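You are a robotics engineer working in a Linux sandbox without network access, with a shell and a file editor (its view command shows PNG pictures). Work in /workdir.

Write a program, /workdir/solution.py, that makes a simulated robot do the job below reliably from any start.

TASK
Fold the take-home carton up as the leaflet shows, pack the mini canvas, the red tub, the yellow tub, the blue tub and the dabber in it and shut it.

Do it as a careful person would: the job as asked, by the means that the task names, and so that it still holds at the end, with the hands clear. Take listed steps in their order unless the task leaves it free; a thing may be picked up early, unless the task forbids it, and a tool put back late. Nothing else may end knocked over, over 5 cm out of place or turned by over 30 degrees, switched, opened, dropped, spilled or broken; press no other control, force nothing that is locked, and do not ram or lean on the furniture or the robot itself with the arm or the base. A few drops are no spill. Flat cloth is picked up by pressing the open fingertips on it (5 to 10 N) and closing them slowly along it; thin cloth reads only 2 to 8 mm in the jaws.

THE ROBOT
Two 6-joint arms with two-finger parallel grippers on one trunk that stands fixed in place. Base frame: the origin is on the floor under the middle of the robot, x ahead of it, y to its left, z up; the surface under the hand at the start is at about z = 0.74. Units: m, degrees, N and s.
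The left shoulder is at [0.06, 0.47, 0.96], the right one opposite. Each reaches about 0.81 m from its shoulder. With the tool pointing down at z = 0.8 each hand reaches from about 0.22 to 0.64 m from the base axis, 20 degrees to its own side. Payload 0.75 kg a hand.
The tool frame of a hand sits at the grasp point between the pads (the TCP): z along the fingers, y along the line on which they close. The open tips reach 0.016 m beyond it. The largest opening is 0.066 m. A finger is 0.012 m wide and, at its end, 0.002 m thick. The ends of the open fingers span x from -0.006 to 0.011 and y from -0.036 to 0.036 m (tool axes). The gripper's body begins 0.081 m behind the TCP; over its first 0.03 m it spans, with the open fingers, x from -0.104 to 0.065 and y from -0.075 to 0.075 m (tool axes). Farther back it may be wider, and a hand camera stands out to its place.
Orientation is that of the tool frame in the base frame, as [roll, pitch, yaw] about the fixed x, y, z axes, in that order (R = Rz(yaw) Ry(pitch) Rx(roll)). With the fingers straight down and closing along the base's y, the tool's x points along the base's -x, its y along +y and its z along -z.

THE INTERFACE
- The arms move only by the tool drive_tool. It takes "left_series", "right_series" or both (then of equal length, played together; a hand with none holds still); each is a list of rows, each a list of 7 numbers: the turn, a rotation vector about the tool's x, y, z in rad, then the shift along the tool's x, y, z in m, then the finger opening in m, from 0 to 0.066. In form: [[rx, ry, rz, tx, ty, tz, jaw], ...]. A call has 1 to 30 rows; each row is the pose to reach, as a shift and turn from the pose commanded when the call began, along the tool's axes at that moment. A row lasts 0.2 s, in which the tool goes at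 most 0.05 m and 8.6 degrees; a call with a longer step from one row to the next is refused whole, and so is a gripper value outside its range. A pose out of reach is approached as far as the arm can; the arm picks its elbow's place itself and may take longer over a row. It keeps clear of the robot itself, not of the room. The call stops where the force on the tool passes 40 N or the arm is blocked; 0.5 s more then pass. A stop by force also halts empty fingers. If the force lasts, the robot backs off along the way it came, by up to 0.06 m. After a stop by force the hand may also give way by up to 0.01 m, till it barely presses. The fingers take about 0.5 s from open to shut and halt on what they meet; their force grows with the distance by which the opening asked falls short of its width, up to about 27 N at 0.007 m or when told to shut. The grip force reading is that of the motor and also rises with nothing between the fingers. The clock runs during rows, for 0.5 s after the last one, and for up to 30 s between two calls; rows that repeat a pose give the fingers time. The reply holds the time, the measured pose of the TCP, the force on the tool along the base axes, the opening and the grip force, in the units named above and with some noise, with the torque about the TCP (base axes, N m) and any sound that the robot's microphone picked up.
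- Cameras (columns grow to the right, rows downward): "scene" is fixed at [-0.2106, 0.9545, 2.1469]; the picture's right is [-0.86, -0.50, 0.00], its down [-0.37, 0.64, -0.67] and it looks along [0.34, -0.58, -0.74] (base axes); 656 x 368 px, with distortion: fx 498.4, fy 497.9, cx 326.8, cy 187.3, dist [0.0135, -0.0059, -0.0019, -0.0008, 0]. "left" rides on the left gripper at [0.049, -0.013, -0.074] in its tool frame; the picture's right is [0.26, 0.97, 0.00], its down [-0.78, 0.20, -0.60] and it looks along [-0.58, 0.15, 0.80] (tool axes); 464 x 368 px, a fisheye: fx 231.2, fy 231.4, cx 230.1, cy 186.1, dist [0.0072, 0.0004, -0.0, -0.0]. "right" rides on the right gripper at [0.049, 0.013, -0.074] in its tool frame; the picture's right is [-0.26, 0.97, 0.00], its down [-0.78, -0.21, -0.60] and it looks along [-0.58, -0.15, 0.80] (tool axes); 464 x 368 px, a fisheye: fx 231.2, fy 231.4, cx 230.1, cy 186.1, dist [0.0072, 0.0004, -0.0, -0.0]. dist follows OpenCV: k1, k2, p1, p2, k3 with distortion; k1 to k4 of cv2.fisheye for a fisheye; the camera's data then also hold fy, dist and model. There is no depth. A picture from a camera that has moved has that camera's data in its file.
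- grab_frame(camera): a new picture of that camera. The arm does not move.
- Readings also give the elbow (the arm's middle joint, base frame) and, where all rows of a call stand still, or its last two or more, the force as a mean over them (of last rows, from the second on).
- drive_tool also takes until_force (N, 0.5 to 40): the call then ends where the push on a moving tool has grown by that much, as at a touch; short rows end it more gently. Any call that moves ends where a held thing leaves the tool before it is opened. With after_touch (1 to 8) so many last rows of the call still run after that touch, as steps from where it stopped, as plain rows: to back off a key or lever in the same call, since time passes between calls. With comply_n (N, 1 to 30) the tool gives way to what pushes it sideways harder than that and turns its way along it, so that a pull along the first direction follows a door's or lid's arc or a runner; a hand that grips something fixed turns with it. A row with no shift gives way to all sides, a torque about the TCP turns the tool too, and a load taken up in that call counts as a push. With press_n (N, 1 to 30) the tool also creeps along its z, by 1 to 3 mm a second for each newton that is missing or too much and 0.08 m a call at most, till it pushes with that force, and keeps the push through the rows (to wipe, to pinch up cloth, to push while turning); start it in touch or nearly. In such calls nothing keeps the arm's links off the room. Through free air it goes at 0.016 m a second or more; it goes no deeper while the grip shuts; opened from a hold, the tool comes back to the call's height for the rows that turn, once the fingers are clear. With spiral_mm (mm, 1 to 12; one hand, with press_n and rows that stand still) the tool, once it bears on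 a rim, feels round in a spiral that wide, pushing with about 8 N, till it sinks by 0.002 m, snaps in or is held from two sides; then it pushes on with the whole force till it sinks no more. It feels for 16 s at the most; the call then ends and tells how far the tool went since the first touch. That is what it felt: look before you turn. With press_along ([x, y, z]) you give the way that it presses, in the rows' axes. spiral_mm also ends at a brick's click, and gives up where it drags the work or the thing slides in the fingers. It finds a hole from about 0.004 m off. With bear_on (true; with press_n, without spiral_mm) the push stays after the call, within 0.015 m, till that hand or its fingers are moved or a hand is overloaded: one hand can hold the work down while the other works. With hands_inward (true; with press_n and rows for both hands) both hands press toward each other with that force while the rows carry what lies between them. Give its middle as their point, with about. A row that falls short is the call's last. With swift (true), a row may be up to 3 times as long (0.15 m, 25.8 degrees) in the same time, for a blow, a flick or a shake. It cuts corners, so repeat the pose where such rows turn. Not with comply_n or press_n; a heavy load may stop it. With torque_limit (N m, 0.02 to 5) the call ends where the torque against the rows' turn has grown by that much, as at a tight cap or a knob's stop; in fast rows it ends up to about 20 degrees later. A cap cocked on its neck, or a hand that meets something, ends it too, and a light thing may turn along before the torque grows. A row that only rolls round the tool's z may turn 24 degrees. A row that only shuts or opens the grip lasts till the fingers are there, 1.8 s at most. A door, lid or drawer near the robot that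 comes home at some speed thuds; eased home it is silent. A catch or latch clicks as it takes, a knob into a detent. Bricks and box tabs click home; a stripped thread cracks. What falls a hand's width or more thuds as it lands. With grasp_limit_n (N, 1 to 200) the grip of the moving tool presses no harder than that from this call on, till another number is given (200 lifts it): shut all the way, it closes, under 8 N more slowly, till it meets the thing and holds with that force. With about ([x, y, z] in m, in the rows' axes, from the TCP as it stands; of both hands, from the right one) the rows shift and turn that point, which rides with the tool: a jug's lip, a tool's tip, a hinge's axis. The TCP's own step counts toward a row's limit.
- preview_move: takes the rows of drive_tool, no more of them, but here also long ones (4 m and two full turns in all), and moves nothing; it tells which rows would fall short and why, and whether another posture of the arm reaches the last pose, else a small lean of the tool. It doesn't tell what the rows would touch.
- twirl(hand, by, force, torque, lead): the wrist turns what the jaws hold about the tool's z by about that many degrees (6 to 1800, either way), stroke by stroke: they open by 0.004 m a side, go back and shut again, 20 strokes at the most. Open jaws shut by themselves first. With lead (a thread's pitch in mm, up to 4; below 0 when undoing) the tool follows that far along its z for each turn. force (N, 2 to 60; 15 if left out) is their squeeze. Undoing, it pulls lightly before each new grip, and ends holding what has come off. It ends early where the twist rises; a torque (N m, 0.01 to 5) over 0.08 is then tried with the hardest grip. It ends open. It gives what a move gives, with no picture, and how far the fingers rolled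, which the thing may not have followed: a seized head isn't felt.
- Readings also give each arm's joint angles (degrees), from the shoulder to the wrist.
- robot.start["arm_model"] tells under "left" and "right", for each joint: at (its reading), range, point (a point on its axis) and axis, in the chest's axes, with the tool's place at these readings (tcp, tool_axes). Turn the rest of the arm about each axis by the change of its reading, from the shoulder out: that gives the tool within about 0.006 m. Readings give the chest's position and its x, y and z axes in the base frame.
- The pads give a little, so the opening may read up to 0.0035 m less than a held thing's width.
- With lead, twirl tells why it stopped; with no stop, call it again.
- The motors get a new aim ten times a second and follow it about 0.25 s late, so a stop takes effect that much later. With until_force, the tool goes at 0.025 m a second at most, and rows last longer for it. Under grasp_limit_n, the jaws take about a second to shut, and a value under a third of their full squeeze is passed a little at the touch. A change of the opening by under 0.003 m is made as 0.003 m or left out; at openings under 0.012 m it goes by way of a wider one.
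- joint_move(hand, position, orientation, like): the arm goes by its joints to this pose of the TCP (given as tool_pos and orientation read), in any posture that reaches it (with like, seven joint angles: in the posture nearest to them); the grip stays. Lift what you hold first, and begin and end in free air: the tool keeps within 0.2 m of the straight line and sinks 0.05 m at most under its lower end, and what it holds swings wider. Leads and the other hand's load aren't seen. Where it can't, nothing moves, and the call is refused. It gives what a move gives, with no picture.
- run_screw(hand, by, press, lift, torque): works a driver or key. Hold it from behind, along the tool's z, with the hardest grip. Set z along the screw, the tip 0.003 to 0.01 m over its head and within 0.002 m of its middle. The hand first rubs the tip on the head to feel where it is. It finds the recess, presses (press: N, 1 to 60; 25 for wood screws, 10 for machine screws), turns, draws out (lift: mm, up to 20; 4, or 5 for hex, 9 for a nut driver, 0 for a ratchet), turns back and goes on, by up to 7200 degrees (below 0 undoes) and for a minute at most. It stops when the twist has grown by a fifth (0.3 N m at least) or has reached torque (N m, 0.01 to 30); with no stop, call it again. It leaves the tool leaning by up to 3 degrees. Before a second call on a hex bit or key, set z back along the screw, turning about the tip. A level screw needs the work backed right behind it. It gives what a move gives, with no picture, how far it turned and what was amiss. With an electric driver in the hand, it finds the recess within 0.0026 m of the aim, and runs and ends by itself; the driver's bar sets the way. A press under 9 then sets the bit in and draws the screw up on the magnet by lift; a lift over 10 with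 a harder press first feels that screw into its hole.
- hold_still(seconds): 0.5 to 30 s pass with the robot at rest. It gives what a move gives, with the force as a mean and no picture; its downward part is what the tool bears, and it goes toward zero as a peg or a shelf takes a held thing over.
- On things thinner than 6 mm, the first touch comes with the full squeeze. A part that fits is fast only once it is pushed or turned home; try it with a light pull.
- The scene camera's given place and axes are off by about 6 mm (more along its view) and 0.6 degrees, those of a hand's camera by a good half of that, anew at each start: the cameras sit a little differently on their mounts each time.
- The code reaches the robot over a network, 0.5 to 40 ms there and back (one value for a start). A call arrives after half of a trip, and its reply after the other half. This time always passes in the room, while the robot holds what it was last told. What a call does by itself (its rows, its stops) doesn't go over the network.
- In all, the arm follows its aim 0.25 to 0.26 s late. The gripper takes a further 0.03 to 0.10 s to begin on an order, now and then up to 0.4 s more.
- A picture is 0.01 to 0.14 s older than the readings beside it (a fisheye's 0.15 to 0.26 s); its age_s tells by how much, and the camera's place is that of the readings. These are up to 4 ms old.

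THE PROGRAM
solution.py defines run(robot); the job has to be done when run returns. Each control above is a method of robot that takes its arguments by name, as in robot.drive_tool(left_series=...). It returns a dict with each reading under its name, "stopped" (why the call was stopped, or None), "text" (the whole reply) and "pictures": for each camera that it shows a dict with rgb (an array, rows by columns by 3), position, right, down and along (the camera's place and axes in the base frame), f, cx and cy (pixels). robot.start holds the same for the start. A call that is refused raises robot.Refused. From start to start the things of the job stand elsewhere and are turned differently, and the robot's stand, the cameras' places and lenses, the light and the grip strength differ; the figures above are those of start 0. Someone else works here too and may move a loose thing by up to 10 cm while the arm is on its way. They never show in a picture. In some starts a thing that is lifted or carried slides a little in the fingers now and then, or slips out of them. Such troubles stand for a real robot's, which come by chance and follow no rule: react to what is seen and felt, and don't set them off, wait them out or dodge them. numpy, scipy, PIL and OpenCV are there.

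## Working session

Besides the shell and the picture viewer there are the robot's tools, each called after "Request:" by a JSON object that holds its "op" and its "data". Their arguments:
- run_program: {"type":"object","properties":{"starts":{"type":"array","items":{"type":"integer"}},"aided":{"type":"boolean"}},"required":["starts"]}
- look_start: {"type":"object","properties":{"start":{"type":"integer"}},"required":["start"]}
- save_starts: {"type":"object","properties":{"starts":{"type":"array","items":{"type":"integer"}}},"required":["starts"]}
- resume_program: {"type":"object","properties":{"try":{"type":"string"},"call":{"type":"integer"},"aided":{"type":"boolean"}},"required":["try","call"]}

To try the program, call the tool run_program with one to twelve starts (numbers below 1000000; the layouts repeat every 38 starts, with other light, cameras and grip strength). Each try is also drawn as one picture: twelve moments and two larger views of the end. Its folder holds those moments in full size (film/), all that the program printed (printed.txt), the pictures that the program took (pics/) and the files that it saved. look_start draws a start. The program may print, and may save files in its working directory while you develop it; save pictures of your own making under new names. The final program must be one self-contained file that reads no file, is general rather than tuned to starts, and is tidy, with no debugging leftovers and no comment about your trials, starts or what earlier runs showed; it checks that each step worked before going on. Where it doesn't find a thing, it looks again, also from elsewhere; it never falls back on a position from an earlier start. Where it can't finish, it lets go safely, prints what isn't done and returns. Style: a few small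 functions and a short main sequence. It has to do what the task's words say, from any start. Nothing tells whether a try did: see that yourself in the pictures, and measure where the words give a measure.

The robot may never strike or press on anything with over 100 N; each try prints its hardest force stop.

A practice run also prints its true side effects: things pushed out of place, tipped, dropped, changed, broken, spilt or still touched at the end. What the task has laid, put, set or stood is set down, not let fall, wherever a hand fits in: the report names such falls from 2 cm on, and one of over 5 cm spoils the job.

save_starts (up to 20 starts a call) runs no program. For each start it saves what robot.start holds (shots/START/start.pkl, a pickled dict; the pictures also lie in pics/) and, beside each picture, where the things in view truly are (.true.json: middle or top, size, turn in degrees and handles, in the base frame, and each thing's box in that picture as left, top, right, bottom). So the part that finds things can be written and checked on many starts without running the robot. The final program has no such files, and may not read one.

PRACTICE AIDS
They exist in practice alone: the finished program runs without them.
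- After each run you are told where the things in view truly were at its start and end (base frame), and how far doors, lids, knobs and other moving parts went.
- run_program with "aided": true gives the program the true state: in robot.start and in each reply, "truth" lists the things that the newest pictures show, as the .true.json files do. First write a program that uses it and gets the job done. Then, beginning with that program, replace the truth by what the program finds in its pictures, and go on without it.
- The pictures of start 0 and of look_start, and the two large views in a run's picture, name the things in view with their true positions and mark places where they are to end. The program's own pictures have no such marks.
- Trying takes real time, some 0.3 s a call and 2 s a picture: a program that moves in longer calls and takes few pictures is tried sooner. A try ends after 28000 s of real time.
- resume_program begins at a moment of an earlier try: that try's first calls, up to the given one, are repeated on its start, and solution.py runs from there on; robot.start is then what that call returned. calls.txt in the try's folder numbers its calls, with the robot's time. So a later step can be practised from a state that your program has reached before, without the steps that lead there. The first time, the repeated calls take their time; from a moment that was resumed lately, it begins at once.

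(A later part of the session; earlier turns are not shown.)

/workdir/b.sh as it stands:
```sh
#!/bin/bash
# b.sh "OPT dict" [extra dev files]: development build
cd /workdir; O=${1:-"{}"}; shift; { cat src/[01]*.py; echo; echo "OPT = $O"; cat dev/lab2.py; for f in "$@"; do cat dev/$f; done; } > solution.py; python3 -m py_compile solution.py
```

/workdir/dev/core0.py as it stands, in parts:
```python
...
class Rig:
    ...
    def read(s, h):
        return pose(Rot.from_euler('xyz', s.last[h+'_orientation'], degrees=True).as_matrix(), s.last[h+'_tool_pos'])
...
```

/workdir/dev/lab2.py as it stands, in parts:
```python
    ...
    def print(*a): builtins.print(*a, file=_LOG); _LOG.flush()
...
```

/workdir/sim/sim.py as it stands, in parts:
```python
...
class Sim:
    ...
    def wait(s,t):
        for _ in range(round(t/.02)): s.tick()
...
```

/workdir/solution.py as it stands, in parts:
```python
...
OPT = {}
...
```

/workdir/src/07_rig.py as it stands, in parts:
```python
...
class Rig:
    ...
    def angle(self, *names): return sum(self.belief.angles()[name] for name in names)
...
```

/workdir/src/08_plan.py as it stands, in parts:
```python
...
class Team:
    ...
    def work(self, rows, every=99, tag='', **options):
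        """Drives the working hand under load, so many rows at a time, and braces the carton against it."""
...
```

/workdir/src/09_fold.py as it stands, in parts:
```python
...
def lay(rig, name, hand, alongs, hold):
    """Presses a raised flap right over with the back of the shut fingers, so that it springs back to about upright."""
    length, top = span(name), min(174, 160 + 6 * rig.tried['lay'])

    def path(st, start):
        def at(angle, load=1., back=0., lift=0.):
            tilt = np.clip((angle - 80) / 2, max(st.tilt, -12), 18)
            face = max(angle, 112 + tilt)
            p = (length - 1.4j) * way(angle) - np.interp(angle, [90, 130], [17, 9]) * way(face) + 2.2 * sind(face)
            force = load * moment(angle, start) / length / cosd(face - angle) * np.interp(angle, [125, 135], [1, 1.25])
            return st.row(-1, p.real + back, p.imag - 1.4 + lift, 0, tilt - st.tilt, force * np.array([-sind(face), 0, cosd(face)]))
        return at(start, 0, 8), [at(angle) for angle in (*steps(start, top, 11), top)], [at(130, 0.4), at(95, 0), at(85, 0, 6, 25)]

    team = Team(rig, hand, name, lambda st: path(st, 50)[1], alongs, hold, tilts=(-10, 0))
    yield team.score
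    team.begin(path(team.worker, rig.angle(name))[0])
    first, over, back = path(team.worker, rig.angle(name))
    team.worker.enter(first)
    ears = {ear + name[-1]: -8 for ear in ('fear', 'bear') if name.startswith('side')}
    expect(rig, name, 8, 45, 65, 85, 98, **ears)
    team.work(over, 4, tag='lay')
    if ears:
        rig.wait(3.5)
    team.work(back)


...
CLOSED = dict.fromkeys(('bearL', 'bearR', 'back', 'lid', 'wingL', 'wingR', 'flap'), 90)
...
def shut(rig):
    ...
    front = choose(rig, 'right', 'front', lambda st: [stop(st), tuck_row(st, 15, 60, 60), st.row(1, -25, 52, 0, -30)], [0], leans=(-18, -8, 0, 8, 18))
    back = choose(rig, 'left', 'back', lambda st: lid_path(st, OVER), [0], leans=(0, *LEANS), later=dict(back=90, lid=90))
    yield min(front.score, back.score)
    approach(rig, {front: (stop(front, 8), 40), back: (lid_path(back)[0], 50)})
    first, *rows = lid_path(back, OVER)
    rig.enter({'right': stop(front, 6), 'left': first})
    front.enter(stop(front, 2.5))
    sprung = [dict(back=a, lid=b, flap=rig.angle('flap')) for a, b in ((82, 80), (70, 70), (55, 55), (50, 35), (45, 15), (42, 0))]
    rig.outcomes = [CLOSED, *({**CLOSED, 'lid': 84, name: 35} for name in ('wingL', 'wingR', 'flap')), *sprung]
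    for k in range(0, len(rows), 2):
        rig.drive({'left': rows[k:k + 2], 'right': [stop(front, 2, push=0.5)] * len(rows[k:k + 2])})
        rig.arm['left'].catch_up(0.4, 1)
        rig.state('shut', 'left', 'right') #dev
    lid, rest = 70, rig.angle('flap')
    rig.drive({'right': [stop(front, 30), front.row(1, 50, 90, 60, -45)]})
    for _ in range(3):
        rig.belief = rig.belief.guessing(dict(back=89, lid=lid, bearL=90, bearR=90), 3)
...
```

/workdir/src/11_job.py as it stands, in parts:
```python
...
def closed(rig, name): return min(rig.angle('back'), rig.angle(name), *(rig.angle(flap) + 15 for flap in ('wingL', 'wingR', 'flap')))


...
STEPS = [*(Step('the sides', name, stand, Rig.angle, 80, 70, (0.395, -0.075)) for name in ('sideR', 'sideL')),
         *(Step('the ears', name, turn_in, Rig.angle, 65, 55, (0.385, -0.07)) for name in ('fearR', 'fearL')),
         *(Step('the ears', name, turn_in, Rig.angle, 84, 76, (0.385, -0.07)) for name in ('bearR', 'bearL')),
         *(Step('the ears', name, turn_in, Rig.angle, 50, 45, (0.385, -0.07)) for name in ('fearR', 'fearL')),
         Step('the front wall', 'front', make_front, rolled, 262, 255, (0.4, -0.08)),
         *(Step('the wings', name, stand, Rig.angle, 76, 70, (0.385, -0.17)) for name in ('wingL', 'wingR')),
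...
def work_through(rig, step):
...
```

```bash
cd /workdir; cat src/10_pack.py src/11_job.py
```

```text
# ---------------------------------------------------------------- Packing

# Each thing's place in the carton (x, y, turn), and its width between the jaws, which close along its y.
PLACES = {'mini canvas': (-30, -38, 0, 50), 'red tub': (-10, 13, 90, 36), 'yellow tub': (-42, 53, 90, 36),
          'blue tub': (22, 53, 90, 36), 'dabber': (48, -25, 90, 17)}
STATIONS = [(0.32, 0.40, 0.98), (0.28, 0.2, 1.02), (0.42, 0.32, 0.97), (0.36, 0.12, 1.04)]
CONVINCING = 0.28
Load = collections.namedtuple('Load', 'name lean taken_at')


def views_from(rig, station):
    x, y, z = station
    rig.travel({hand: pose(downward(Y), [x, 0, z] + y * OUTWARD[hand]) for hand in HANDS})
    return rig.views(HANDS)


def in_carton(rig, T):
    return abs(apply(inv(rig.belief.carton()), T[:3, 3])[:2]).max() < 0.078


def sighted(rig, name, view, near, reach, size):
    """How well a thing shows near a place, and its pose on whatever it lies on."""
    view.eye = rig.belief.eye(view)
    score, T = find([view], SHAPES[name], near, reach, [0] if 'tub' in name else range(0, 360, 6), size)
    on_board = rig.off_boards(np.array([[*T[:2, 3], 0]])) < 5
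    T[2, 3] = TABLE_Z + (CARD if in_carton(rig, T) else 0.006 * on_board)
    print(f' sighted {name} {score:.2f}', T[:3, 3].round(4), round(yaw_of(T)), rig.really(name, view)) #dev
    return score, T


def search(rig, name):
    """Looks for all missing things, from one station after another and more and more widely, till this one is found."""
    yield GOOD
    for station in STATIONS * 2:
        views = views_from(rig, station)
        rig.adopt(views, [rig.belief])
        areas = [(view, [0.48, 0, 0.746] + side * OUTWARD[view.hand]) for view in views for side in (0.41, 0.1)[:1 + (station[1] < 0.35)]]
        for thing in [thing for thing in PLACES if thing not in rig.things]:
            score, T = max((sighted(rig, thing, view, near, 0.26, 0.0025) for view, near in areas), key=lambda found: found[0])
            if score > CONVINCING:
                rig.things[thing] = T
        if name in rig.things:
            return
    raise GaveUp(f'the {name} is nowhere to be seen')


def follow(rig, name, hand, reach, size):
    """Looks for a thing where it was last seen, and forgets that place if it has gone."""
    score, T = sighted(rig, name, rig.views([hand])[0], rig.things.pop(name)[:3, 3], reach, size)
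    if score > CONVINCING:
        rig.things[name] = T
    return name in rig.things


def grasp_at(rig, hand, T, lean, turns=(0, 180), clear_of=()):
    """The best of the tool's poses round a thing that lies at T, after its score."""
    R, panels, options = rot(Y, lean) @ downward(Y), rig.belief.frames(), []
    for turn in turns:
        G = T @ pose(rot(Z, turn), STILL) @ pose(R, 0.0115 * Z - R @ [0.003, 0, 0.007])
        apart = min((1000 * norm((fingertips(G, OPEN) - thing[:3, 3])[:, :2]).min() - 28 for thing in clear_of), default=99)
        score = min(ease(hand, [(G,), (raised(G, 65),)]), rig.room(hand, G, panels) / 2, apart / 2)
        options.append((score - abs(solve(hand, G)[5] - rig.arm[hand].q[5]) / 60, G))
    return max(options, key=lambda option: option[0])


def taking(rig, hand, name, lean):
    others = [T for thing, T in rig.things.items() if thing != name]
    return grasp_at(rig, hand, rig.things[name], lean, range(0, 360, 20 if 'tub' in name else 180), others)


def putting(rig, hand, name, lean):
    x, y, turn, _ = PLACES[name]
    return grasp_at(rig, hand, rig.belief.carton() @ pose(rot(Z, turn), [x / 1000, y / 1000, CARD]), lean)


def check_grip(arm):
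    if not 0.011 < arm.gap < PLACES[arm.load.name][3] / 1000 + 0.005:
        arm.load = None
        raise Upset('nothing is in the jaws')


def pick(rig, name):
    """Homes in on a thing by the hand's camera and lifts it, leaning as the hand will have to in the carton."""
    options = [(putting(rig, hand, name, lean)[0] - abs(lean) / 10, hand, lean) for hand in HANDS for lean in (0, -15, 15, -27, 27)]
    score, hand, lean = max((min(score, taking(rig, hand, name, lean)[0] + 4), hand, lean) for score, hand, lean in options)
    yield score
    arm, jaw = rig.arm[hand], min(OPEN, PLACES[name][3] / 1000 + 0.024)
    print(f' pick {name} {hand} lean {lean} take {taking(rig, hand, name, lean)[0]:.1f} put {putting(rig, hand, name, lean)[0]:.1f}') #dev
    for height, reach, size, leeway in ((120, 0.13, 0.002, 0.04), (45, 0.04, 0.001, 0.02)):
        was = rig.things[name]
        rig.travel({hand: rig.above(taking(rig, hand, name, lean)[1], height)})
        if not follow(rig, name, hand, reach, size) or norm((rig.things[name] - was)[:3, 3]) > leeway:
            return
    G = raised(taking(rig, hand, name, lean)[1], -1.5 * min(3, rig.tried['missed']))
    rig.enter({hand: (raised(G, 24), jaw, STILL)})
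    rig.drive({hand: [(G, jaw, STILL)]}, 0.012)
    rig.tried['missed'] += 1
    del rig.things[name]
    arm.load = Load(name, lean, G)
    rig.drive({hand: [(G, 0, STILL)] * 2}, grasp_limit_n=14)
    rig.state('grip', hand) #dev
    check_grip(arm)
    rig.drive({hand: [(raised(G, mm), 0, STILL) for mm in (8, 50)]})
    check_grip(arm)


def set_down(rig, hand, G):
    """Lowers what a hand holds till it stands, lets go of it and lifts the hand."""
    arm = rig.arm[hand]
    rig.enter({hand: (raised(G, 26), 0, STILL)})
    rig.drive({hand: [(raised(G, 4), 0, STILL), (raised(G, -1), 0, -1.5 * Z)]}, 0.012)
    rig.state('down', hand) #dev
    check_grip(arm)
    jaw, arm.load = arm.gap + 0.012, None
    rig.drive({hand: [(raised(G, -1), jaw, -1.5 * Z)] * 2})
    rig.drive({hand: [(raised(G, 10), jaw, STILL), (raised(G, 55), jaw, STILL), (raised(G, 75), OPEN, STILL)]})


def place(rig, hand):
    arm = rig.arm[hand]
    name, lean, _ = arm.load
    yield GOOD
    rig.travel({hand: rig.above(putting(rig, hand, name, lean)[1], 65)})
    check_grip(arm)
    rig.check(other(hand), hand)
    G = putting(rig, hand, name, lean)[1]
    set_down(rig, hand, G)
    rig.things[name] = on_table(*apply(G, TIP)[:2], 0)
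    follow(rig, name, hand, 0.04, 0.0015)


def pack(rig, name):
    """The next action toward having a thing in the carton."""
    for hand, arm in rig.arm.items():
        if arm.load:
            return place(rig, hand)
    return pick(rig, name) if name in rig.things else search(rig, name)


# ---------------------------------------------------------------- The job

GOOD, MOVE_COST, HOPELESS = 4, 2.5, -14

# For each flap: the hand that folds it, places along its crease for that hand and for the other, and how far inside the other holds.
FLAPS = dict(sideR=('right', [-60, -40], [40, 20, 60, 0], 91), sideL=('right', [-40, -60, -20], [40, 20, 60, 0], 91),
             wingL=('left', [255, 270, 235], [180, 200, 160], 100), wingR=('left', [255, 270, 235], [180, 200, 160], 100),
             flap=('left', [0, -30, 30], [0, -20, 20], 145))
# How each crease is started, since no finger gets under card that lies quite flat.
STARTS = dict(sideR=(tip_up, 'sideL', 'right', [-30, -50, -10], ('sideR', [75, 55], -16)),
              sideL=(rock, 'sideR', 'right', [-55, -35], ('sideL', [75, 55], -16)),
              wingL=(tip_up, 'wingR', 'left', [270, 250, 290], ('wingL', [185, 200], -14)),
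              wingR=(rock, 'wingL', 'left', [275, 255], ('wingR', [185, 200], -14)),
              flap=(rock, 'wingL', 'right', [210, 230], ('flap', [0, 20, -20], -18), 35, 0),
              front=(rock, 'sideL', 'left', [45, 20], ('front', [0, 20, -20], -22), 38, 0.4))


def start_crease(rig, name):
    action, *how = STARTS[name]
    return action(rig, name, *how)


def stand(rig, name):
    """The next action toward standing a flap up."""
    hand, alongs, holds, inside = FLAPS[name]
    angle, scoops_ahead = rig.angle(name), rig.tried['scoop'] - rig.tried['tip_up'] - rig.tried['rock']
    if angle > 38:
        return lay(rig, name, hand, alongs, (name, holds, inside))
    flat = scoops_ahead > 0 if angle < 15 and abs(scoops_ahead) > 1 else angle < 2.5 and not overhangs(rig, name, alongs[0])
    return start_crease(rig, name) if flat else scoop(rig, name, hand, alongs, (name, holds, inside + 12))


def turn_in(rig, name):
    return fold_ear(rig, name, 'right' if name.startswith('fear') else 'left')


def make_front(rig, name):
    return start_crease(rig, name) if rig.angle(name) < 5 and rig.tried['rock'] < 2 + rig.tried['roll_front'] else roll_front(rig)


def make_back(rig, name):
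    return lift_lid(rig) if rig.angle(name, 'lid') < 5 and rig.tried['lift_lid'] < 2 + rig.tried['raise_back'] else raise_back(rig)


def rolled(rig, name): return min(268, rig.angle(name, 'top', 'inner')) + min(2, rig.clicks)
def packed(rig, name): return name in rig.things and in_carton(rig, rig.things[name])
def closed(rig, name): return min(rig.angle('back'), rig.angle(name), *(rig.angle(flap) + 15 for flap in ('wingL', 'wingR', 'flap')))


# A step takes actions till its progress reaches aim, or after some repeats least. home is where the carton best lies for it.
Step = collections.namedtuple('Step', 'what name action progress aim least home')
STEPS = [*(Step('the sides', name, stand, Rig.angle, 80, 70, (0.395, -0.075)) for name in ('sideR', 'sideL')),
         *(Step('the ears', name, turn_in, Rig.angle, 65, 55, (0.385, -0.07)) for name in ('fearR', 'fearL')),
         *(Step('the ears', name, turn_in, Rig.angle, 84, 76, (0.385, -0.07)) for name in ('bearR', 'bearL')),
         *(Step('the ears', name, turn_in, Rig.angle, 50, 45, (0.385, -0.07)) for name in ('fearR', 'fearL')),
         Step('the front wall', 'front', make_front, rolled, 262, 255, (0.4, -0.08)),
         *(Step('the wings', name, stand, Rig.angle, 76, 70, (0.385, -0.17)) for name in ('wingL', 'wingR')),
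         Step('the flap', 'flap', stand, Rig.angle, 38, 38, (0.385, -0.17)),
         *(Step('the back wall', name, turn_in, Rig.angle, 80, 74, (0.385, -0.085)) for name in ('bearR', 'bearL')),
         Step('the back wall', 'back', make_back, Rig.angle, 28, 18, (0.385, -0.085)),
         *(Step('the ' + name, name, pack, packed, 1, 1, (0.385, -0.085)) for name in PLACES),
         Step('the lid', 'lid', lambda rig, name: shut(rig), closed, 84, 84, (0.385, -0.085))]


def survey(rig):
    """Finds the blank, the table's edge and the boards."""
    views = views_from(rig, STATIONS[1]) + views_from(rig, STATIONS[0])
    for hand, camera in rig.camera.items():
        camera.tint = table_tint([view for view in views if view.hand == hand])
    T = find(views[:2], carton_shape({}), np.array([0.43, -0.1, TABLE_Z]), 0.2, range(-48, 49, 4), 0.005)[1]
    rig.belief = rig.belief.placed(T)
    if not rig.adopt(views, [rig.belief]):
        recover(rig)
    rig.near_edge, rig.far_edge = table_edge(views), max(rig.far_edge, rig.belief.points()[:, 0].max() + 0.01)
    for view in views[2:]:
        score, T = find([view], [('board', BOARD)], [0.48, 0, TABLE_Z] + 0.41 * OUTWARD[view.hand], 0.22, range(0, 180, 6), 0.004)
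        print(f' board {score:.2f}', T[:2, 3].round(3), round(yaw_of(T)), 'edge', round(rig.near_edge, 3)) #dev
        rig.boards += [T] * int(score > 0.25)


def suspected(rig, T):
    """The states in which the last action may have left a carton that lies at about T."""
    loose = rig.belief.placed(T, 0.008).guessing(rig.belief.angles(), 2.5).guessing(rig.locked, 1.5)
    return [loose.guessing(outcome) for outcome in (*filter(None, rig.outcomes), {})]


def recover(rig):
    """Gets both hands clear, and finds the carton again from one station after another."""
    rig.retreat()
    for station in STATIONS[1:] + STATIONS[:1]:
        try:
            views, was = views_from(rig, station), rig.belief.carton()
        except Upset:
            rig.retreat()
            continue
        T = find(views, carton_shape(rig.belief.angles()), was[:3, 3], 0.15, yaw_of(was) + np.arange(-48, 49, 4), 0.005)[1]
        if rig.adopt(views, suspected(rig, was) + suspected(rig, T)):
            return
    raise GaveUp("the carton can't be made out")


def review(rig):
    """Lifts the hands off the carton and looks at what has become of it."""
    rig.withdraw()
    views = rig.views(HANDS)
    if not rig.adopt(views, suspected(rig, rig.belief.carton())):
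        raise Upset('the carton does not look as expected')
    before = rig.belief.angles() #dev
    rig.belief = rig.belief.mended(views, rig.locked)
    for n in HINGES: abs(before[n] - rig.angle(n)) > 6 and print('MENDED', n, round(before[n]), round(rig.angle(n)), rig.truth.get(n, {}).get('now')) #dev


def perform(rig, plan):
    rig.doing = plan.__name__
    try:
        next(plan, None)
        if rig.outcomes:
            review(rig)
    except Upset as why:
        print('UPSET', rig.robot.n, why) #dev
        recover(rig)
    rig.report() #dev
    rig.tried[rig.doing] += 1
    rig.outcomes = []


def rating(rig, plan):
    rig.doing = plan.__name__
    return next(plan)


def move_carton(rig, target):
    return (carry if max(rig.angle('sideL'), rig.angle('sideR')) > 55 else slide)(rig, target)


def better_place(rig, step, score):
    """A free place near the step's home where its next action would go clearly better than here, if there is one."""
    real, here = rig.belief, rig.belief.carton()
    card, home = apply(inv(here), real.points()[::5]), np.array([max(step.home[0], rig.near_edge + 0.09), step.home[1], 0])
    def at(cell): return on_table(*home + np.multiply(cell, [0.02, 0.02, 10]))
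    def free(T): return rig.off_boards(apply(T, card)) > 6 and T[0, 3] > rig.near_edge + 0.05 and apply(T, card)[:, 0].max() < rig.far_edge

    cells = [cell for cell in itertools.product(range(-2, 4), range(-5, 6), range(-3, 4)) if free(at(cell)) and free(between(here, at(cell), 0.6))]
    values, best = {}, (0, 0, 0)
    while cells and len(values) < 10 and values.get(best, -np.inf) < GOOD:
        cell = min(cells, key=lambda cell: norm(np.subtract(cell, best)) + 0.3 * norm(cell))
        cells.remove(cell)
        rig.belief = real.placed(at(cell))
        value, rig.belief = rating(rig, step.action(rig, step.name)), real
        values[cell] = min(value, rating(rig, move_carton(rig, at(cell))) + GOOD) if value > score + MOVE_COST else value
        best = max(values, key=values.get)
    print(f' here {score:.1f};', *(f'{cell} {value:.1f}'.replace(', ', ',') for cell, value in values.items())) #dev
    return at(best) if values.get(best, -np.inf) > score + MOVE_COST else None


def attempt(rig, step):
    """Takes a step's next action, after moving the carton if the arms can't do it well where it lies."""
    for may_move in (True, True, False):
        mark(rig, step) #dev
        plan = step.action(rig, step.name)
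        score = rating(rig, plan)
        target = better_place(rig, step, score) if may_move and score < GOOD - MOVE_COST else None
        if target is None:
            break
        move = move_carton(rig, target)
        rating(rig, move)
        print('MOVE', move.__name__, target[:2, 3].round(3), round(yaw_of(target))) #dev
        perform(rig, move)
    if score < HOPELESS:
        raise GaveUp(f'the hands have no way to get at {step.what}')
    print('ACT', step.name, plan.__name__, round(score, 1)) #dev
    perform(rig, plan)


def work_through(rig, step):
    rig.tried.clear()
    for _ in range(14):
        if step.progress(rig, step.name) >= np.interp(rig.tried[rig.doing], [1, 3], [step.aim, step.least]):
            return
        attempt(rig, step)
    raise GaveUp(f'{step.what} failed time after time')


def stand_back(rig):
    """Puts back whatever is still held, and parks the hands."""
    try:
        for hand, arm in rig.arm.items():
            if arm.load:
                rig.travel({hand: raised(arm.load.taken_at, 50)})
                set_down(rig, hand, arm.load.taken_at)
        rig.withdraw()
        rig.travel({})
    except Upset:
        rig.retreat()


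def run(robot):
    rig, to_do = Rig(robot), list(STEPS)
    try:
        survey(rig)
        while to_do:
            work_through(rig, to_do[0])
            if to_do.pop(0).name == 'front':
                rig.locked = TRAY
    except (GaveUp, Upset) as why:
        print(f'Stopped: {why}. Not done:', ', '.join(dict.fromkeys(step.what for step in to_do)))
    stand_back(rig)
```

```bash
cd /workdir; cat dev/lab2.py dev/t_shut.py; cat scratch/nw.py; ls sim; wc -l sim/*.py
```

```text
# ================================================================ development harness
import builtins, pickle, traceback
np.set_printoptions(suppress=True, linewidth=200)
SIM = globals().get('SIM'); OPT = globals().get('OPT', {})
if not SIM:
    _LOG = open('log.txt', 'w')
    def print(*a): builtins.print(*a, file=_LOG); _LOG.flush()
NICE = {'left side':'sideL','right side':'sideR','left front ear':'fearL','right front ear':'fearR','left back ear':'bearL','right back ear':'bearR','front wall':'front','wall top':'top','inner wall':'inner','back wall':'back','lid':'lid','lid flap':'flap','left lid wing':'wingL','right lid wing':'wingR'}
VIEW = dict(az=-100, el=15, width=.45)
def _bel(b): return {k: v for k, v in b.__dict__.items() if k not in ('debug',)}
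def _revive(cls, d): o = cls.__new__(cls); o.__dict__.update(d); return o
class Counted:
    def __init__(s, robot, n=0): s._r = robot; s.n = n; s.start = robot.start; s.Refused = robot.Refused; s.rig = None; s.states = {}; s.clock = 0
    def __getattr__(s, name):
        def call(**kw):
            s.n += 1; r = getattr(s._r, name)(**kw); s.clock = r.get('clock', s.clock)
            if s.rig: s.rig.note(r)
            if name == 'grab_frame' and s.rig: s.rig.seen.update(s.rig.fresh)
            return r
        return call
class Lab(Rig):
    def __init__(s, robot):
        s.truth = {}; s.fresh = set(); s.seen = set(); s.said = {}; s.moan = None; s.step = 0; s.last_fit = ''; super().__init__(robot); s.note(robot.start); robot.rig = s
    def note(s, r):
        if r.get('truth'): s.fresh = set()
        for t in r.get('truth') or []:
            n = t['name'].replace('take-home ', '').replace('carton ', ''); n = NICE.get(n, n); s.truth[n] = t; s.fresh.add(n)
    def take(s, r):
        super().take(r)
        extra = [l for l in r['text'].split('\n') if l and not l.startswith(('left_', 'right_', 'clock', 'chest', 'stops so far', 'left joints', 'right joints'))]
        if extra or r['stopped']:
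            m = ' '.join(extra or [r['stopped']]).replace(', approached as far as the arm can', '').replace('(the readings are from after the stop)', '').replace('the commanded pose is now the measured one', '')[:170]; key = ''.join(c for c in m if c.isalpha())
            if key != s.moan: print('   !!', s.robot.n, m)
            s.moan = key
        if SIM and SIM.hits: print('   !! hits', s.robot.n, SIM.hits); SIM.hits = {}
    def views(s, hands):
        s.seen = set(); return super().views(hands)
    def keep(s, views, beliefs, tag):
        if SIM: return
        pics = [dict(cam=v.hand, jpg=cv2.imencode('.png', v.rgb)[1], read=v.read, q=v.q, gap=s.arm[v.hand].gap, camera=v.camera.__dict__) for v in views]
        pickle.dump(dict(n=s.robot.n, tag=tag, doing=s.doing, pics=pics, beliefs=[_bel(b) for b in beliefs], truth={n: s.truth[n] for n in s.seen}), open('log.pkl', 'ab'))
    def really(s, name, view):
        s.keep([view], [s.belief], name); t = s.truth.get(name) if name in s.seen else None
        return f"true {t['centre']} {t['yaw']}" if t else ''
    def errors(s, b):
        out = {n: b.angles()[n] - s.truth[n]['now'] for n in HINGES if n in s.seen}
        if 'carton' in s.seen:
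            t = s.truth['carton']; C = b.carton(); out.update(mm=1000 * norm(C[:2, 3] - t['centre'][:2]), yaw=yaw_of(C) - t['yaw'])
        return out
    def told(s, views, beliefs, best):
        s.keep(views, beliefs, 'look'); e = s.errors(best)
        print(f" see {s.robot.n} {''.join(v.hand[0] for v in views)} {best.share:.2f} {best.fits}", ' '.join(f'{n}{v:+.0f}' for n, v in e.items() if abs(v) > (3.5 if n != 'mm' else 7)))
        if best.share > .5:
            wrong = {n: s.truth[n]['now'] for n in HINGES if abs(e.get(n, 0)) > 20}
            if wrong or e.get('mm', 0) > 25: print('WRONG', s.robot.n, {n: round(v) for n, v in e.items() if abs(v) > 20})
            if wrong and OPT.get('mend'): best.__dict__.update({k: v for k, v in best.guessing(wrong, 3).__dict__.items() if k in 'xP'})
    def report(s):
        a = s.belief.angles(); C = s.belief.carton(); was = s.__dict__.setdefault('reported', {}); out = []
        for n in HINGES:
            t = s.truth.get(n, {}).get('now', np.nan) if n in s.seen else np.nan
            if abs(a[n] - was.get(n, 0)) > 4 or abs(a[n] - t) > 6: out.append(f'{n}={a[n]:.0f}({t:.0f})'); was[n] = a[n]
        print(f'  -> {s.robot.n} t={s.robot.clock:.0f}', C[:2, 3].round(3), round(yaw_of(C)), *out)
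    def state(s, tag, *hands, view=None):
        if not OPT.get('log', 1): return
        C = s.belief.carton(); out = f' #{s.robot.n} {tag}'
        for h in hands:
            a = s.arm[h]
            if h != hands[0]: out += f' | hold {norm(a.force):.0f}'; continue
            out += f" | {h[0]} {(apply(inv(C) @ s.tool(h), TIP) * 1000).round(0)} e{(C[:3, :3].T @ (a.read - a.goal)[:3, 3] * 1000).round(0)} F{(C[:3, :3].T @ a.force).round(0)} gap {a.gap * 1000:.1f}/{a.grip:.0f}"
        new = {n: s.truth[n]['now'] for n in HINGES if n in s.fresh and abs(s.truth[n]['now'] - s.said.get(n, 0)) > 1.6}; s.said.update(new)
        t = s.truth.get('carton'); out += ' | ' + ' '.join(f'{n}={v:.0f}' for n, v in new.items()) + (f" | {t['centre']} {t['yaw']} {t['tilt']}" if t else '')
        print(out.replace('. ', ' ').replace('.]', ']').replace('  ', ' ').replace('[ ', '['))
        if SIM and OPT.get('touch'): print('      ', SIM.touch())
        if SIM and OPT.get('view'): SIM.view(**{**VIEW, **OPT['view']}, tag=tag)
def mark(g, step):
    if not isinstance(step, str): g.step = [x is step for x in STEPS].index(True); step = step.name
    if OPT.get('upto') == step: raise KeyboardInterrupt
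    print(f'== mark {g.robot.n} {step}')
    d = {k: v for k, v in g.__dict__.items() if k not in ('robot', 'arm', 'belief', 'camera')}
    d.update(arm={h: dict(a.__dict__, load=a.load and tuple(a.load)) for h, a in g.arm.items()}, camera={h: c.__dict__ for h, c in g.camera.items()}, belief=_bel(g.belief))
    if SIM: return pickle.dump((SIM.state(), pickle.dumps(d)), open(f"/workdir/scratch/marks/{OPT.get('id', 'a')}{g.robot.n}.pkl", 'wb'))
    g.robot.states[g.robot.n] = pickle.dumps(d); pickle.dump(g.robot.states, open('states.pkl', 'wb'))
def _rig(r):
    st = globals().get('RESUME')
    if not st: return Lab(r)
    d = pickle.loads(st[1]); g = _revive(Lab, d); g.arm = {h: _revive(Arm, dict(a, load=a['load'] and Load(*a['load']))) for h, a in d['arm'].items()}
    g.camera = {h: _revive(Camera, c) for h, c in d['camera'].items()}; g.belief = _revive(Belief, d['belief']); g.robot = r; r.rig = g; r.n = st[0]
    return g
def run(robot):
    g = _rig(Counted(robot))
    try:
        if 'main' in globals(): main(g)
        else:
            if not globals().get('RESUME'):
                if SIM and OPT.get('first'): g.step = [x.name for x in STEPS].index(OPT['first']) if isinstance(OPT['first'], str) else OPT['first']; setup(g)
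                else: survey(g)
            for step in STEPS[g.step:]:
                if [x is step for x in STEPS].index(True) > [x.name for x in STEPS].index('front'): g.locked = TRAY
                work_through(g, step); print('DONE', step.name, round(g.robot.clock))
            print('FINISHED')
    except KeyboardInterrupt: mark(g, 'end'); return g
    except (GaveUp, Upset) as why: print('GAVEUP', why)
    except Exception: print('ERROR', traceback.format_exc())
    mark(g, 'end'); stand_back(g)
    if not SIM: g.robot.grab_frame(camera='scene')
    return g
def setup(g):
    t = g.truth['carton']; g.belief = g.belief.placed(on_table(*t['centre'][:2], t['yaw']), .003, 1).guessing({n: g.truth[n]['now'] for n in HINGES}, 2); g.near_edge = SIM.P['edge']
    g.boards = [on_table(x, y, yaw + 90) for x, y, yaw in SIM.P['boards'] or []]
    views = views_from(g, STATIONS[1])
    for hand, camera in g.camera.items(): camera.tint = table_tint([view for view in views if view.hand == hand])
    g.adopt(views, [g.belief])
def main(g):
    setup(g); g.locked = TRAY; step = STEPS[-1]; g.tried.clear()
    for k in range(OPT.get('n', 2)):
        attempt(g, step); print('RESULT', {n: round(SIM.ang()[n]) for n in ('back', 'lid', 'flap', 'wingL', 'wingR')}, round(closed(g, 'lid')))
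        if closed(g, 'lid') > 84: break
import sys,pickle,os,glob,types,time
os.environ['OMP_NUM_THREADS']=os.environ['OPENBLAS_NUM_THREADS']='1'
for f in sorted(glob.glob('/workdir/src/[01]*.py')): exec(compile(open(f).read(),f,'exec'))
cv2.setNumThreads(1); np.set_printoptions(suppress=True,linewidth=200)
def revive(cls,d): o=cls.__new__(cls); o.__dict__.update(d); return o
def mkview(p):
    rgb=p['rgb'] if 'rgb' in p else cv2.imdecode(p['jpg'],1)
    return View(rgb,revive(Camera,p['camera']),types.SimpleNamespace(hand=p['cam'],read=p['read'],q=p['q'],gap=p['gap']))
def rd(run):
    f=open(sorted(glob.glob(f'/workdir/runs/{run}*'))[0]+'/log.pkl','rb'); out=[]
    while True:
        try: out.append(pickle.load(f))
        except EOFError: return out
def overlay(v,B,tag='',sc=1.):
    im=v.rgb[:,:,::-1].copy(); im[v.blind>0,0]=110; im=cv2.resize(im,None,fx=sc,fy=sc,interpolation=cv2.INTER_CUBIC)
    if B is not None and hasattr(B,'debug'):
        uv,n,kind,hidden,total,r=B.debug
        for p,k,h,t in zip(uv,kind,hidden,total):
            c=(120,60,60) if h else ((0,200,0) if k<2 else (200,200,0)) if t>.15 else (0,0,255) if k<2 else (0,140,255)
            cv2.circle(im,tuple(((p+.5)*sc).astype(int).tolist()),1,c,-1)
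    im=cv2.rotate(im,cv2.ROTATE_180); cv2.putText(im,tag,(4,14),0,.5,(0,255,255),1); return im
def sheet(ims,cols):
    while len(ims)%cols: ims.append(ims[0]*0)
    cv2.imwrite('/workdir/scratch/a.png',np.vstack([np.hstack(ims[i:i+cols]) for i in range(0,len(ims),cols)]))
batch.py
feas.py
go.py
go_old.py
sim.py
states.py
   18 sim/batch.py
   26 sim/feas.py
   23 sim/go.py
   21 sim/go_old.py
  258 sim/sim.py
   22 sim/states.py
  368 total
```

```bash
cd /workdir; python3 - <<'E'
import re
p='src/09_fold.py'; s=open(p).read()
s=s.replace("""    if ears:
        rig.wait(3.5)
    team.work(back)""","""    rig.wait(3.5)
    team.work(back)""")
s=s.replace("""    rig.outcomes = [CLOSED, *({**CLOSED, 'lid': 84, name: 35} for name in ('wingL', 'wingR', 'flap')), *sprung]""","""    rig.outcomes = [CLOSED, {**CLOSED, 'lid': 84, 'flap': 35}, *sprung]""")
open(p,'w').write(s)
p='src/11_job.py'; s=open(p).read()
s=s.replace("Rig.angle, 76, 70, (0.385, -0.17))","Rig.angle, 83, 79, (0.385, -0.17))")
s=s.replace("""def closed(rig, name): return min(rig.angle('back'), rig.angle(name), *(rig.angle(flap) + 15 for flap in ('wingL', 'wingR', 'flap')))""","""def closed(rig, name): return min(rig.angle('back', name) - 90, rig.angle('back'), rig.angle('flap') + 25)""")
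open(p,'w').write(s)
p='dev/lab2.py'; s=open(p).read()
s=s.replace("work_through(g, step); print('DONE'","(attempt if step is STEPS[-1] and OPT.get('once') else work_through)(g, step); print('DONE'")
open(p,'w').write(s)
E
./b.sh "dict(mend=1,once=1)"; GREP='^(UPSET|WRONG|MENDED|GAVEUP|ERROR|RESULT|MOVE)|Error|!!' python3 sim/batch.py t_shut "C=(.385,-.085,0),edge=.26,off=1,mu_f=.7,mu_c=.45,fold=dict(TRAY(),wingL=85,wingR=89,flap=46,back=42),opts=dict(log=1)" "seed=0" "seed=1"; ./b.sh "dict(mend=1,once=1)"
```

```text
--0 seed=0: t=36 at [ 0.387 -0.085] 0 peak 18 front=90 top=91 inner=91 back=89 lid=93 flap=85 sideL=90 fearL=90 bearL=90 wingL=87 sideR=90 fearR=90 bearR=90 wingR=89
   RESULT {'back': 89, 'lid': 93, 'flap': 85, 'wingL': 87, 'wingR': 89} 88
--1 seed=1: t=36 at [ 0.393 -0.088] 2 peak 19 front=90 top=91 inner=91 back=89 lid=91 flap=88 sideL=90 fearL=90 bearL=90 wingL=87 sideR=90 fearR=90 bearR=90 wingR=89
   RESULT {'back': 89, 'lid': 91, 'flap': 88, 'wingL': 87, 'wingR': 89} 90
```

Request:
{"op": "run_program", "data": {"starts": [0,1,3,4,7,8,9,11,13,14,15,16], "aided": true}}

```text
start 0: the program ran to its end; ended at 416 s after 338 calls; force stops 4, the hardest at 43 N; side effects: none; picture: runs/038_start0/film.png
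truly, at the start (base frame, m): take-home carton middle [0.484, -0.184, 0.741], turned 19.0 degrees; mini canvas middle [0.512, -0.541, 0.754], turned -134.0 degrees; take-home carton inside top [0.483, -0.182, 0.743], turned 19.0 degrees; red tub middle [0.449, 0.401, 0.756], turned -155.0 degrees; yellow tub middle [0.479, 0.336, 0.756], turned -115.0 degrees; blue tub middle [0.51, 0.27, 0.756], turned -75.0 degrees; dabber middle [0.433, -0.458, 0.754], turned -44.0 degrees; take-home carton left side middle [0.374, -0.221, 0.741], turned to 0.0 degrees (shut 90.0, open 0.0); take-home carton left front ear middle [0.413, -0.337, 0.741], turned to -0.0 degrees (shut 90.0, open 0.0); take-home carton front wall middle [0.522, -0.298, 0.741], turned to -0.0 degrees (shut 90.0, open 0.0); take-home carton left lid wing middle [0.307, 0.01, 0.741], turned to 0.0 degrees (shut 90.0, open 0.0); take-home carton wall top middle [0.531, -0.324, 0.741], turned to -0.0 degrees (shut 90.0, open 0.0); take-home carton left back ear middle [0.336, -0.107, 0.741], turned to 0.0 degrees (shut 90.0, open 0.0); take-home carton inner wall middle [0.539, -0.35, 0.741], turned to 0.0 degrees (shut 90.0, open 0.0); take-home carton lid flap middle [0.373, 0.145, 0.741], turned to 0.0 degrees (shut 90.0, open 0.0); take-home carton lid middle [0.408, 0.04, 0.741], turned to 0.0 degrees (shut 90.0, open 0.0)
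truly, at the end (base frame, m): take-home carton middle [0.394, -0.098, 0.742], turned 12.0 degrees; mini canvas middle [0.512, -0.541, 0.754], turned -134.0 degrees; take-home carton inside top [0.394, -0.096, 0.743], turned 12.0 degrees; red tub middle [0.449, 0.401, 0.756], turned -155.0 degrees; yellow tub middle [0.479, 0.336, 0.756], turned -115.0 degrees; blue tub middle [0.51, 0.27, 0.756], turned -75.0 degrees; dabber middle [0.433, -0.458, 0.754], turned -44.0 degrees; take-home carton lid flap middle [0.322, 0.242, 0.742], turned to 0.0 degrees (shut 90.0, open 0.0); take-home carton left front ear middle [0.307, -0.241, 0.746], turned to 0.2 degrees (shut 90.0, open 0.0); take-home carton inner wall middle [0.43, -0.269, 0.743], turned to 0.1 degrees (shut 90.0, open 0.0); take-home carton wall top middle [0.425, -0.243, 0.742], turned to 0.0 degrees (shut 90.0, open 0.0); take-home carton front wall middle [0.419, -0.216, 0.742], turned to 0.8 degrees (shut 90.0, open 0.0); tub board middle [0.49, 0.332, 0.749], turned -155.0 degrees; take-home carton lid middle [0.345, 0.133, 0.741], turned to -0.0 degrees (shut 90.0, open 0.0); take-home carton right lid wing middle [0.448, 0.158, 0.742], turned to 1.0 degrees (shut 90.0, open 0.0); take-home carton left side middle [0.281, -0.122, 0.746], turned to 11.2 degrees (shut 90.0, open 0.0)
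truly, parts that move: take-home carton left side turns from 90 (shut) to 0 (open) degrees: 0 at the start, -9.4 to 25.6 on the way, 11.2 at the end; take-home carton left front ear turns from 90 (shut) to 0 (open) degrees: -0 at the start, -0.1 to 0.6 on the way, 0.2 at the end; take-home carton front wall turns from 90 (shut) to 0 (open) degrees: -0 at the start, -0.1 to 0.8 on the way, 0.8 at the end; take-home carton left lid wing turns from 90 (shut) to 0 (open) degrees: 0 at the start, 0 to 1.3 on the way, 1.3 at the end; take-home carton wall top turns from 90 (shut) to 0 (open) degrees: -0 at the start, -0 to -0 on the way, 0 at the end; take-home carton left back ear turns from 90 (shut) to 0 (open) degrees: 0 at the start, -0.1 to 2.6 on the way, 1.3 at the end; take-home carton inner wall turns from 90 (shut) to 0 (open) degrees: 0 at the start, 0 to 0.1 on the way, 0.1 at the end; take-home carton lid flap turns from 90 (shut) to 0 (open) degrees: 0 at the start, 0 to 0 on the way, 0 at the end

start 1: the program ran to its end; ended at 728 s after 574 calls; force stops 10, the hardest at 46 N; side effects: none; picture: runs/038_start1/film.png
truly, at the start (base frame, m): take-home carton middle [0.439, -0.062, 0.741], turned 16.0 degrees; mini canvas middle [0.466, -0.38, 0.754], turned 76.0 degrees; take-home carton inside top [0.439, -0.06, 0.743], turned 16.0 degrees; red tub middle [0.318, 0.373, 0.756], turned -61.0 degrees; yellow tub middle [0.381, 0.409, 0.756], turned -21.0 degrees; blue tub middle [0.443, 0.444, 0.756], turned 19.0 degrees; dabber middle [0.576, -0.412, 0.754], turned 166.0 degrees; take-home carton left front ear middle [0.361, -0.211, 0.741], turned to -0.0 degrees (shut 90.0, open 0.0); take-home carton front wall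 middle [0.472, -0.178, 0.741], turned to -0.0 degrees (shut 90.0, open 0.0); take-home carton left side middle [0.328, -0.093, 0.741], turned to 0.0 degrees (shut 90.0, open 0.0); take-home carton wall top middle [0.479, -0.204, 0.741], turned to -0.0 degrees (shut 90.0, open 0.0); take-home carton inner wall middle [0.486, -0.23, 0.741], turned to 0.0 degrees (shut 90.0, open 0.0); take-home carton left lid wing middle [0.273, 0.141, 0.741], turned to 0.0 degrees (shut 90.0, open 0.0); take-home carton lid middle [0.376, 0.166, 0.741], turned to 0.0 degrees (shut 90.0, open 0.0); take-home carton left back ear middle [0.296, 0.023, 0.741], turned to 0.0 degrees (shut 90.0, open 0.0); take-home carton back wall middle [0.407, 0.055, 0.741], turned to -0.0 degrees (shut 90.0, open 0.0)
truly, at the end (base frame, m): take-home carton middle [0.395, -0.171, 0.742], turned -1.0 degrees; mini canvas middle [0.466, -0.38, 0.754], turned 76.0 degrees; take-home carton inside top [0.395, -0.169, 0.743], turned -1.0 degrees; red tub middle [0.318, 0.373, 0.756], turned -61.0 degrees; yellow tub middle [0.381, 0.409, 0.756], turned -21.0 degrees; blue tub middle [0.443, 0.444, 0.756], turned 19.0 degrees; dabber middle [0.576, -0.412, 0.754], turned 166.0 degrees; take-home carton inner wall middle [0.394, -0.272, 0.792], turned to 61.2 degrees (shut 90.0, open 0.0); take-home carton wall top middle [0.393, -0.296, 0.783], turned to 52.5 degrees (shut 90.0, open 0.0); take-home carton left front ear middle [0.331, -0.264, 0.766], turned to 86.8 degrees (shut 90.0, open 0.0); take-home carton front wall middle [0.393, -0.282, 0.76], turned to 51.7 degrees (shut 90.0, open 0.0); tub board middle [0.384, 0.42, 0.749], turned -61.0 degrees; take-home carton right front ear middle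 [0.458, -0.268, 0.768], turned to 83.5 degrees (shut 90.0, open 0.0); take-home carton left side middle [0.303, -0.169, 0.766], turned to 89.3 degrees (shut 90.0, open 0.0); take-home carton lid flap middle [0.4, 0.177, 0.742], turned to 0.1 degrees (shut 90.0, open 0.0); canvas board middle [0.524, -0.394, 0.749], turned 76.0 degrees
truly, parts that move: take-home carton left front ear turns from 90 (shut) to 0 (open) degrees: -0 at the start, -70.3 to 164.9 on the way, 86.8 at the end; take-home carton front wall turns from 90 (shut) to 0 (open) degrees: -0 at the start, -0 to 98.4 on the way, 51.7 at the end; take-home carton left side turns from 90 (shut) to 0 (open) degrees: 0 at the start, 0 to 158.4 on the way, 89.3 at the end; take-home carton wall top turns from 90 (shut) to 0 (open) degrees: -0 at the start, -0.1 to 98 on the way, 52.5 at the end; take-home carton inner wall turns from 90 (shut) to 0 (open) degrees: 0 at the start, 0 to 108.6 on the way, 61.2 at the end; take-home carton left lid wing turns from 90 (shut) to 0 (open) degrees: 0 at the start, 0 to 25.9 on the way, 5.2 at the end; take-home carton lid turns from 90 (shut) to 0 (open) degrees: 0 at the start, -0.1 to 3.7 on the way, 0 at the end; take-home carton left back ear turns from 90 (shut) to 0 (open) degrees: 0 at the start, -70.3 to 172 on the way, 96.6 at the end

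start 3: the program ran to its end; ended at 222 s after 202 calls; force stops 0; side effects: th box on the floor; picture: runs/038_start3/film.png
truly, at the start (base frame, m): take-home carton middle [0.48, -0.109, 0.741], turned -6.0 degrees; mini canvas middle [0.686, -0.398, 0.754], turned -26.0 degrees; take-home carton inside top [0.48, -0.108, 0.743], turned -6.0 degrees; red tub middle [0.441, 0.325, 0.756], turned -79.0 degrees; yellow tub middle [0.511, 0.338, 0.756], turned -39.0 degrees; blue tub middle [0.582, 0.352, 0.756], turned 1.0 degrees; dabber middle [0.632, -0.499, 0.754], turned 64.0 degrees; take-home carton left lid wing middle [0.401, 0.14, 0.741], turned to 0.0 degrees (shut 90.0, open 0.0); take-home carton left front ear middle [0.351, -0.218, 0.741], turned to -0.0 degrees (shut 90.0, open 0.0); take-home carton front wall middle [0.466, -0.229, 0.741], turned to -0.0 degrees (shut 90.0, open 0.0); take-home carton wall top middle [0.463, -0.257, 0.741], turned to -0.0 degrees (shut 90.0, open 0.0); take-home carton left back ear middle [0.378, 0.023, 0.741], turned to 0.0 degrees (shut 90.0, open 0.0); take-home carton inner wall middle [0.46, -0.283, 0.741], turned to 0.0 degrees (shut 90.0, open 0.0); take-home carton left side middle [0.365, -0.097, 0.741], turned to -0.0 degrees (shut 90.0, open 0.0); take-home carton lid middle [0.506, 0.126, 0.741], turned to 0.0 degrees (shut 90.0, open 0.0); take-home carton back wall middle [0.493, 0.011, 0.741], turned to -0.0 degrees (shut 90.0, open 0.0)
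truly, at the end (base frame, m): take-home carton middle [0.2, -0.448, 0.002], turned -174.0 degrees; mini canvas middle [0.686, -0.398, 0.754], turned -26.0 degrees; take-home carton inside top [0.2, -0.449, 0.003], turned -174.0 degrees; red tub middle [0.441, 0.325, 0.756], turned -79.0 degrees; yellow tub middle [0.511, 0.338, 0.756], turned -39.0 degrees; blue tub middle [0.582, 0.352, 0.756], turned 1.0 degrees; dabber middle [0.632, -0.499, 0.754], turned 64.0 degrees; tub board middle [0.518, 0.348, 0.749], turned -79.0 degrees; canvas board middle [0.66, -0.452, 0.749], turned -26.0 degrees
truly, parts that move: take-home carton left lid wing turns from 90 (shut) to 0 (open) degrees: 0 at the start, -0.3 to 0 on the way, -0.3 at the end; take-home carton left front ear turns from 90 (shut) to 0 (open) degrees: -0 at the start, -0.5 to -0 on the way, -0.5 at the end; take-home carton front wall turns from 90 (shut) to 0 (open) degrees: -0 at the start, -0 to 0.1 on the way, 0 at the end; take-home carton wall top turns from 90 (shut) to 0 (open) degrees: -0 at the start, -0.1 to -0 on the way, -0 at the end; take-home carton left back ear turns from 90 (shut) to 0 (open) degrees: 0 at the start, -0.2 to 0.9 on the way, 0.7 at the end; take-home carton inner wall turns from 90 (shut) to 0 (open) degrees: 0 at the start, 0 to 0.1 on the way, 0.1 at the end; take-home carton left side turns from 90 (shut) to 0 (open) degrees: -0 at the start, -0.5 to 56.2 on the way, 32.7 at the end; take-home carton lid turns from 90 (shut) to 0 (open) degrees: 0 at the start, -0.1 to 2.4 on the way, 2.3 at the end

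start 4: the program ran to its end; ended at 561 s after 327 calls; force stops 0; side effects: none; picture: runs/038_start4/film.png
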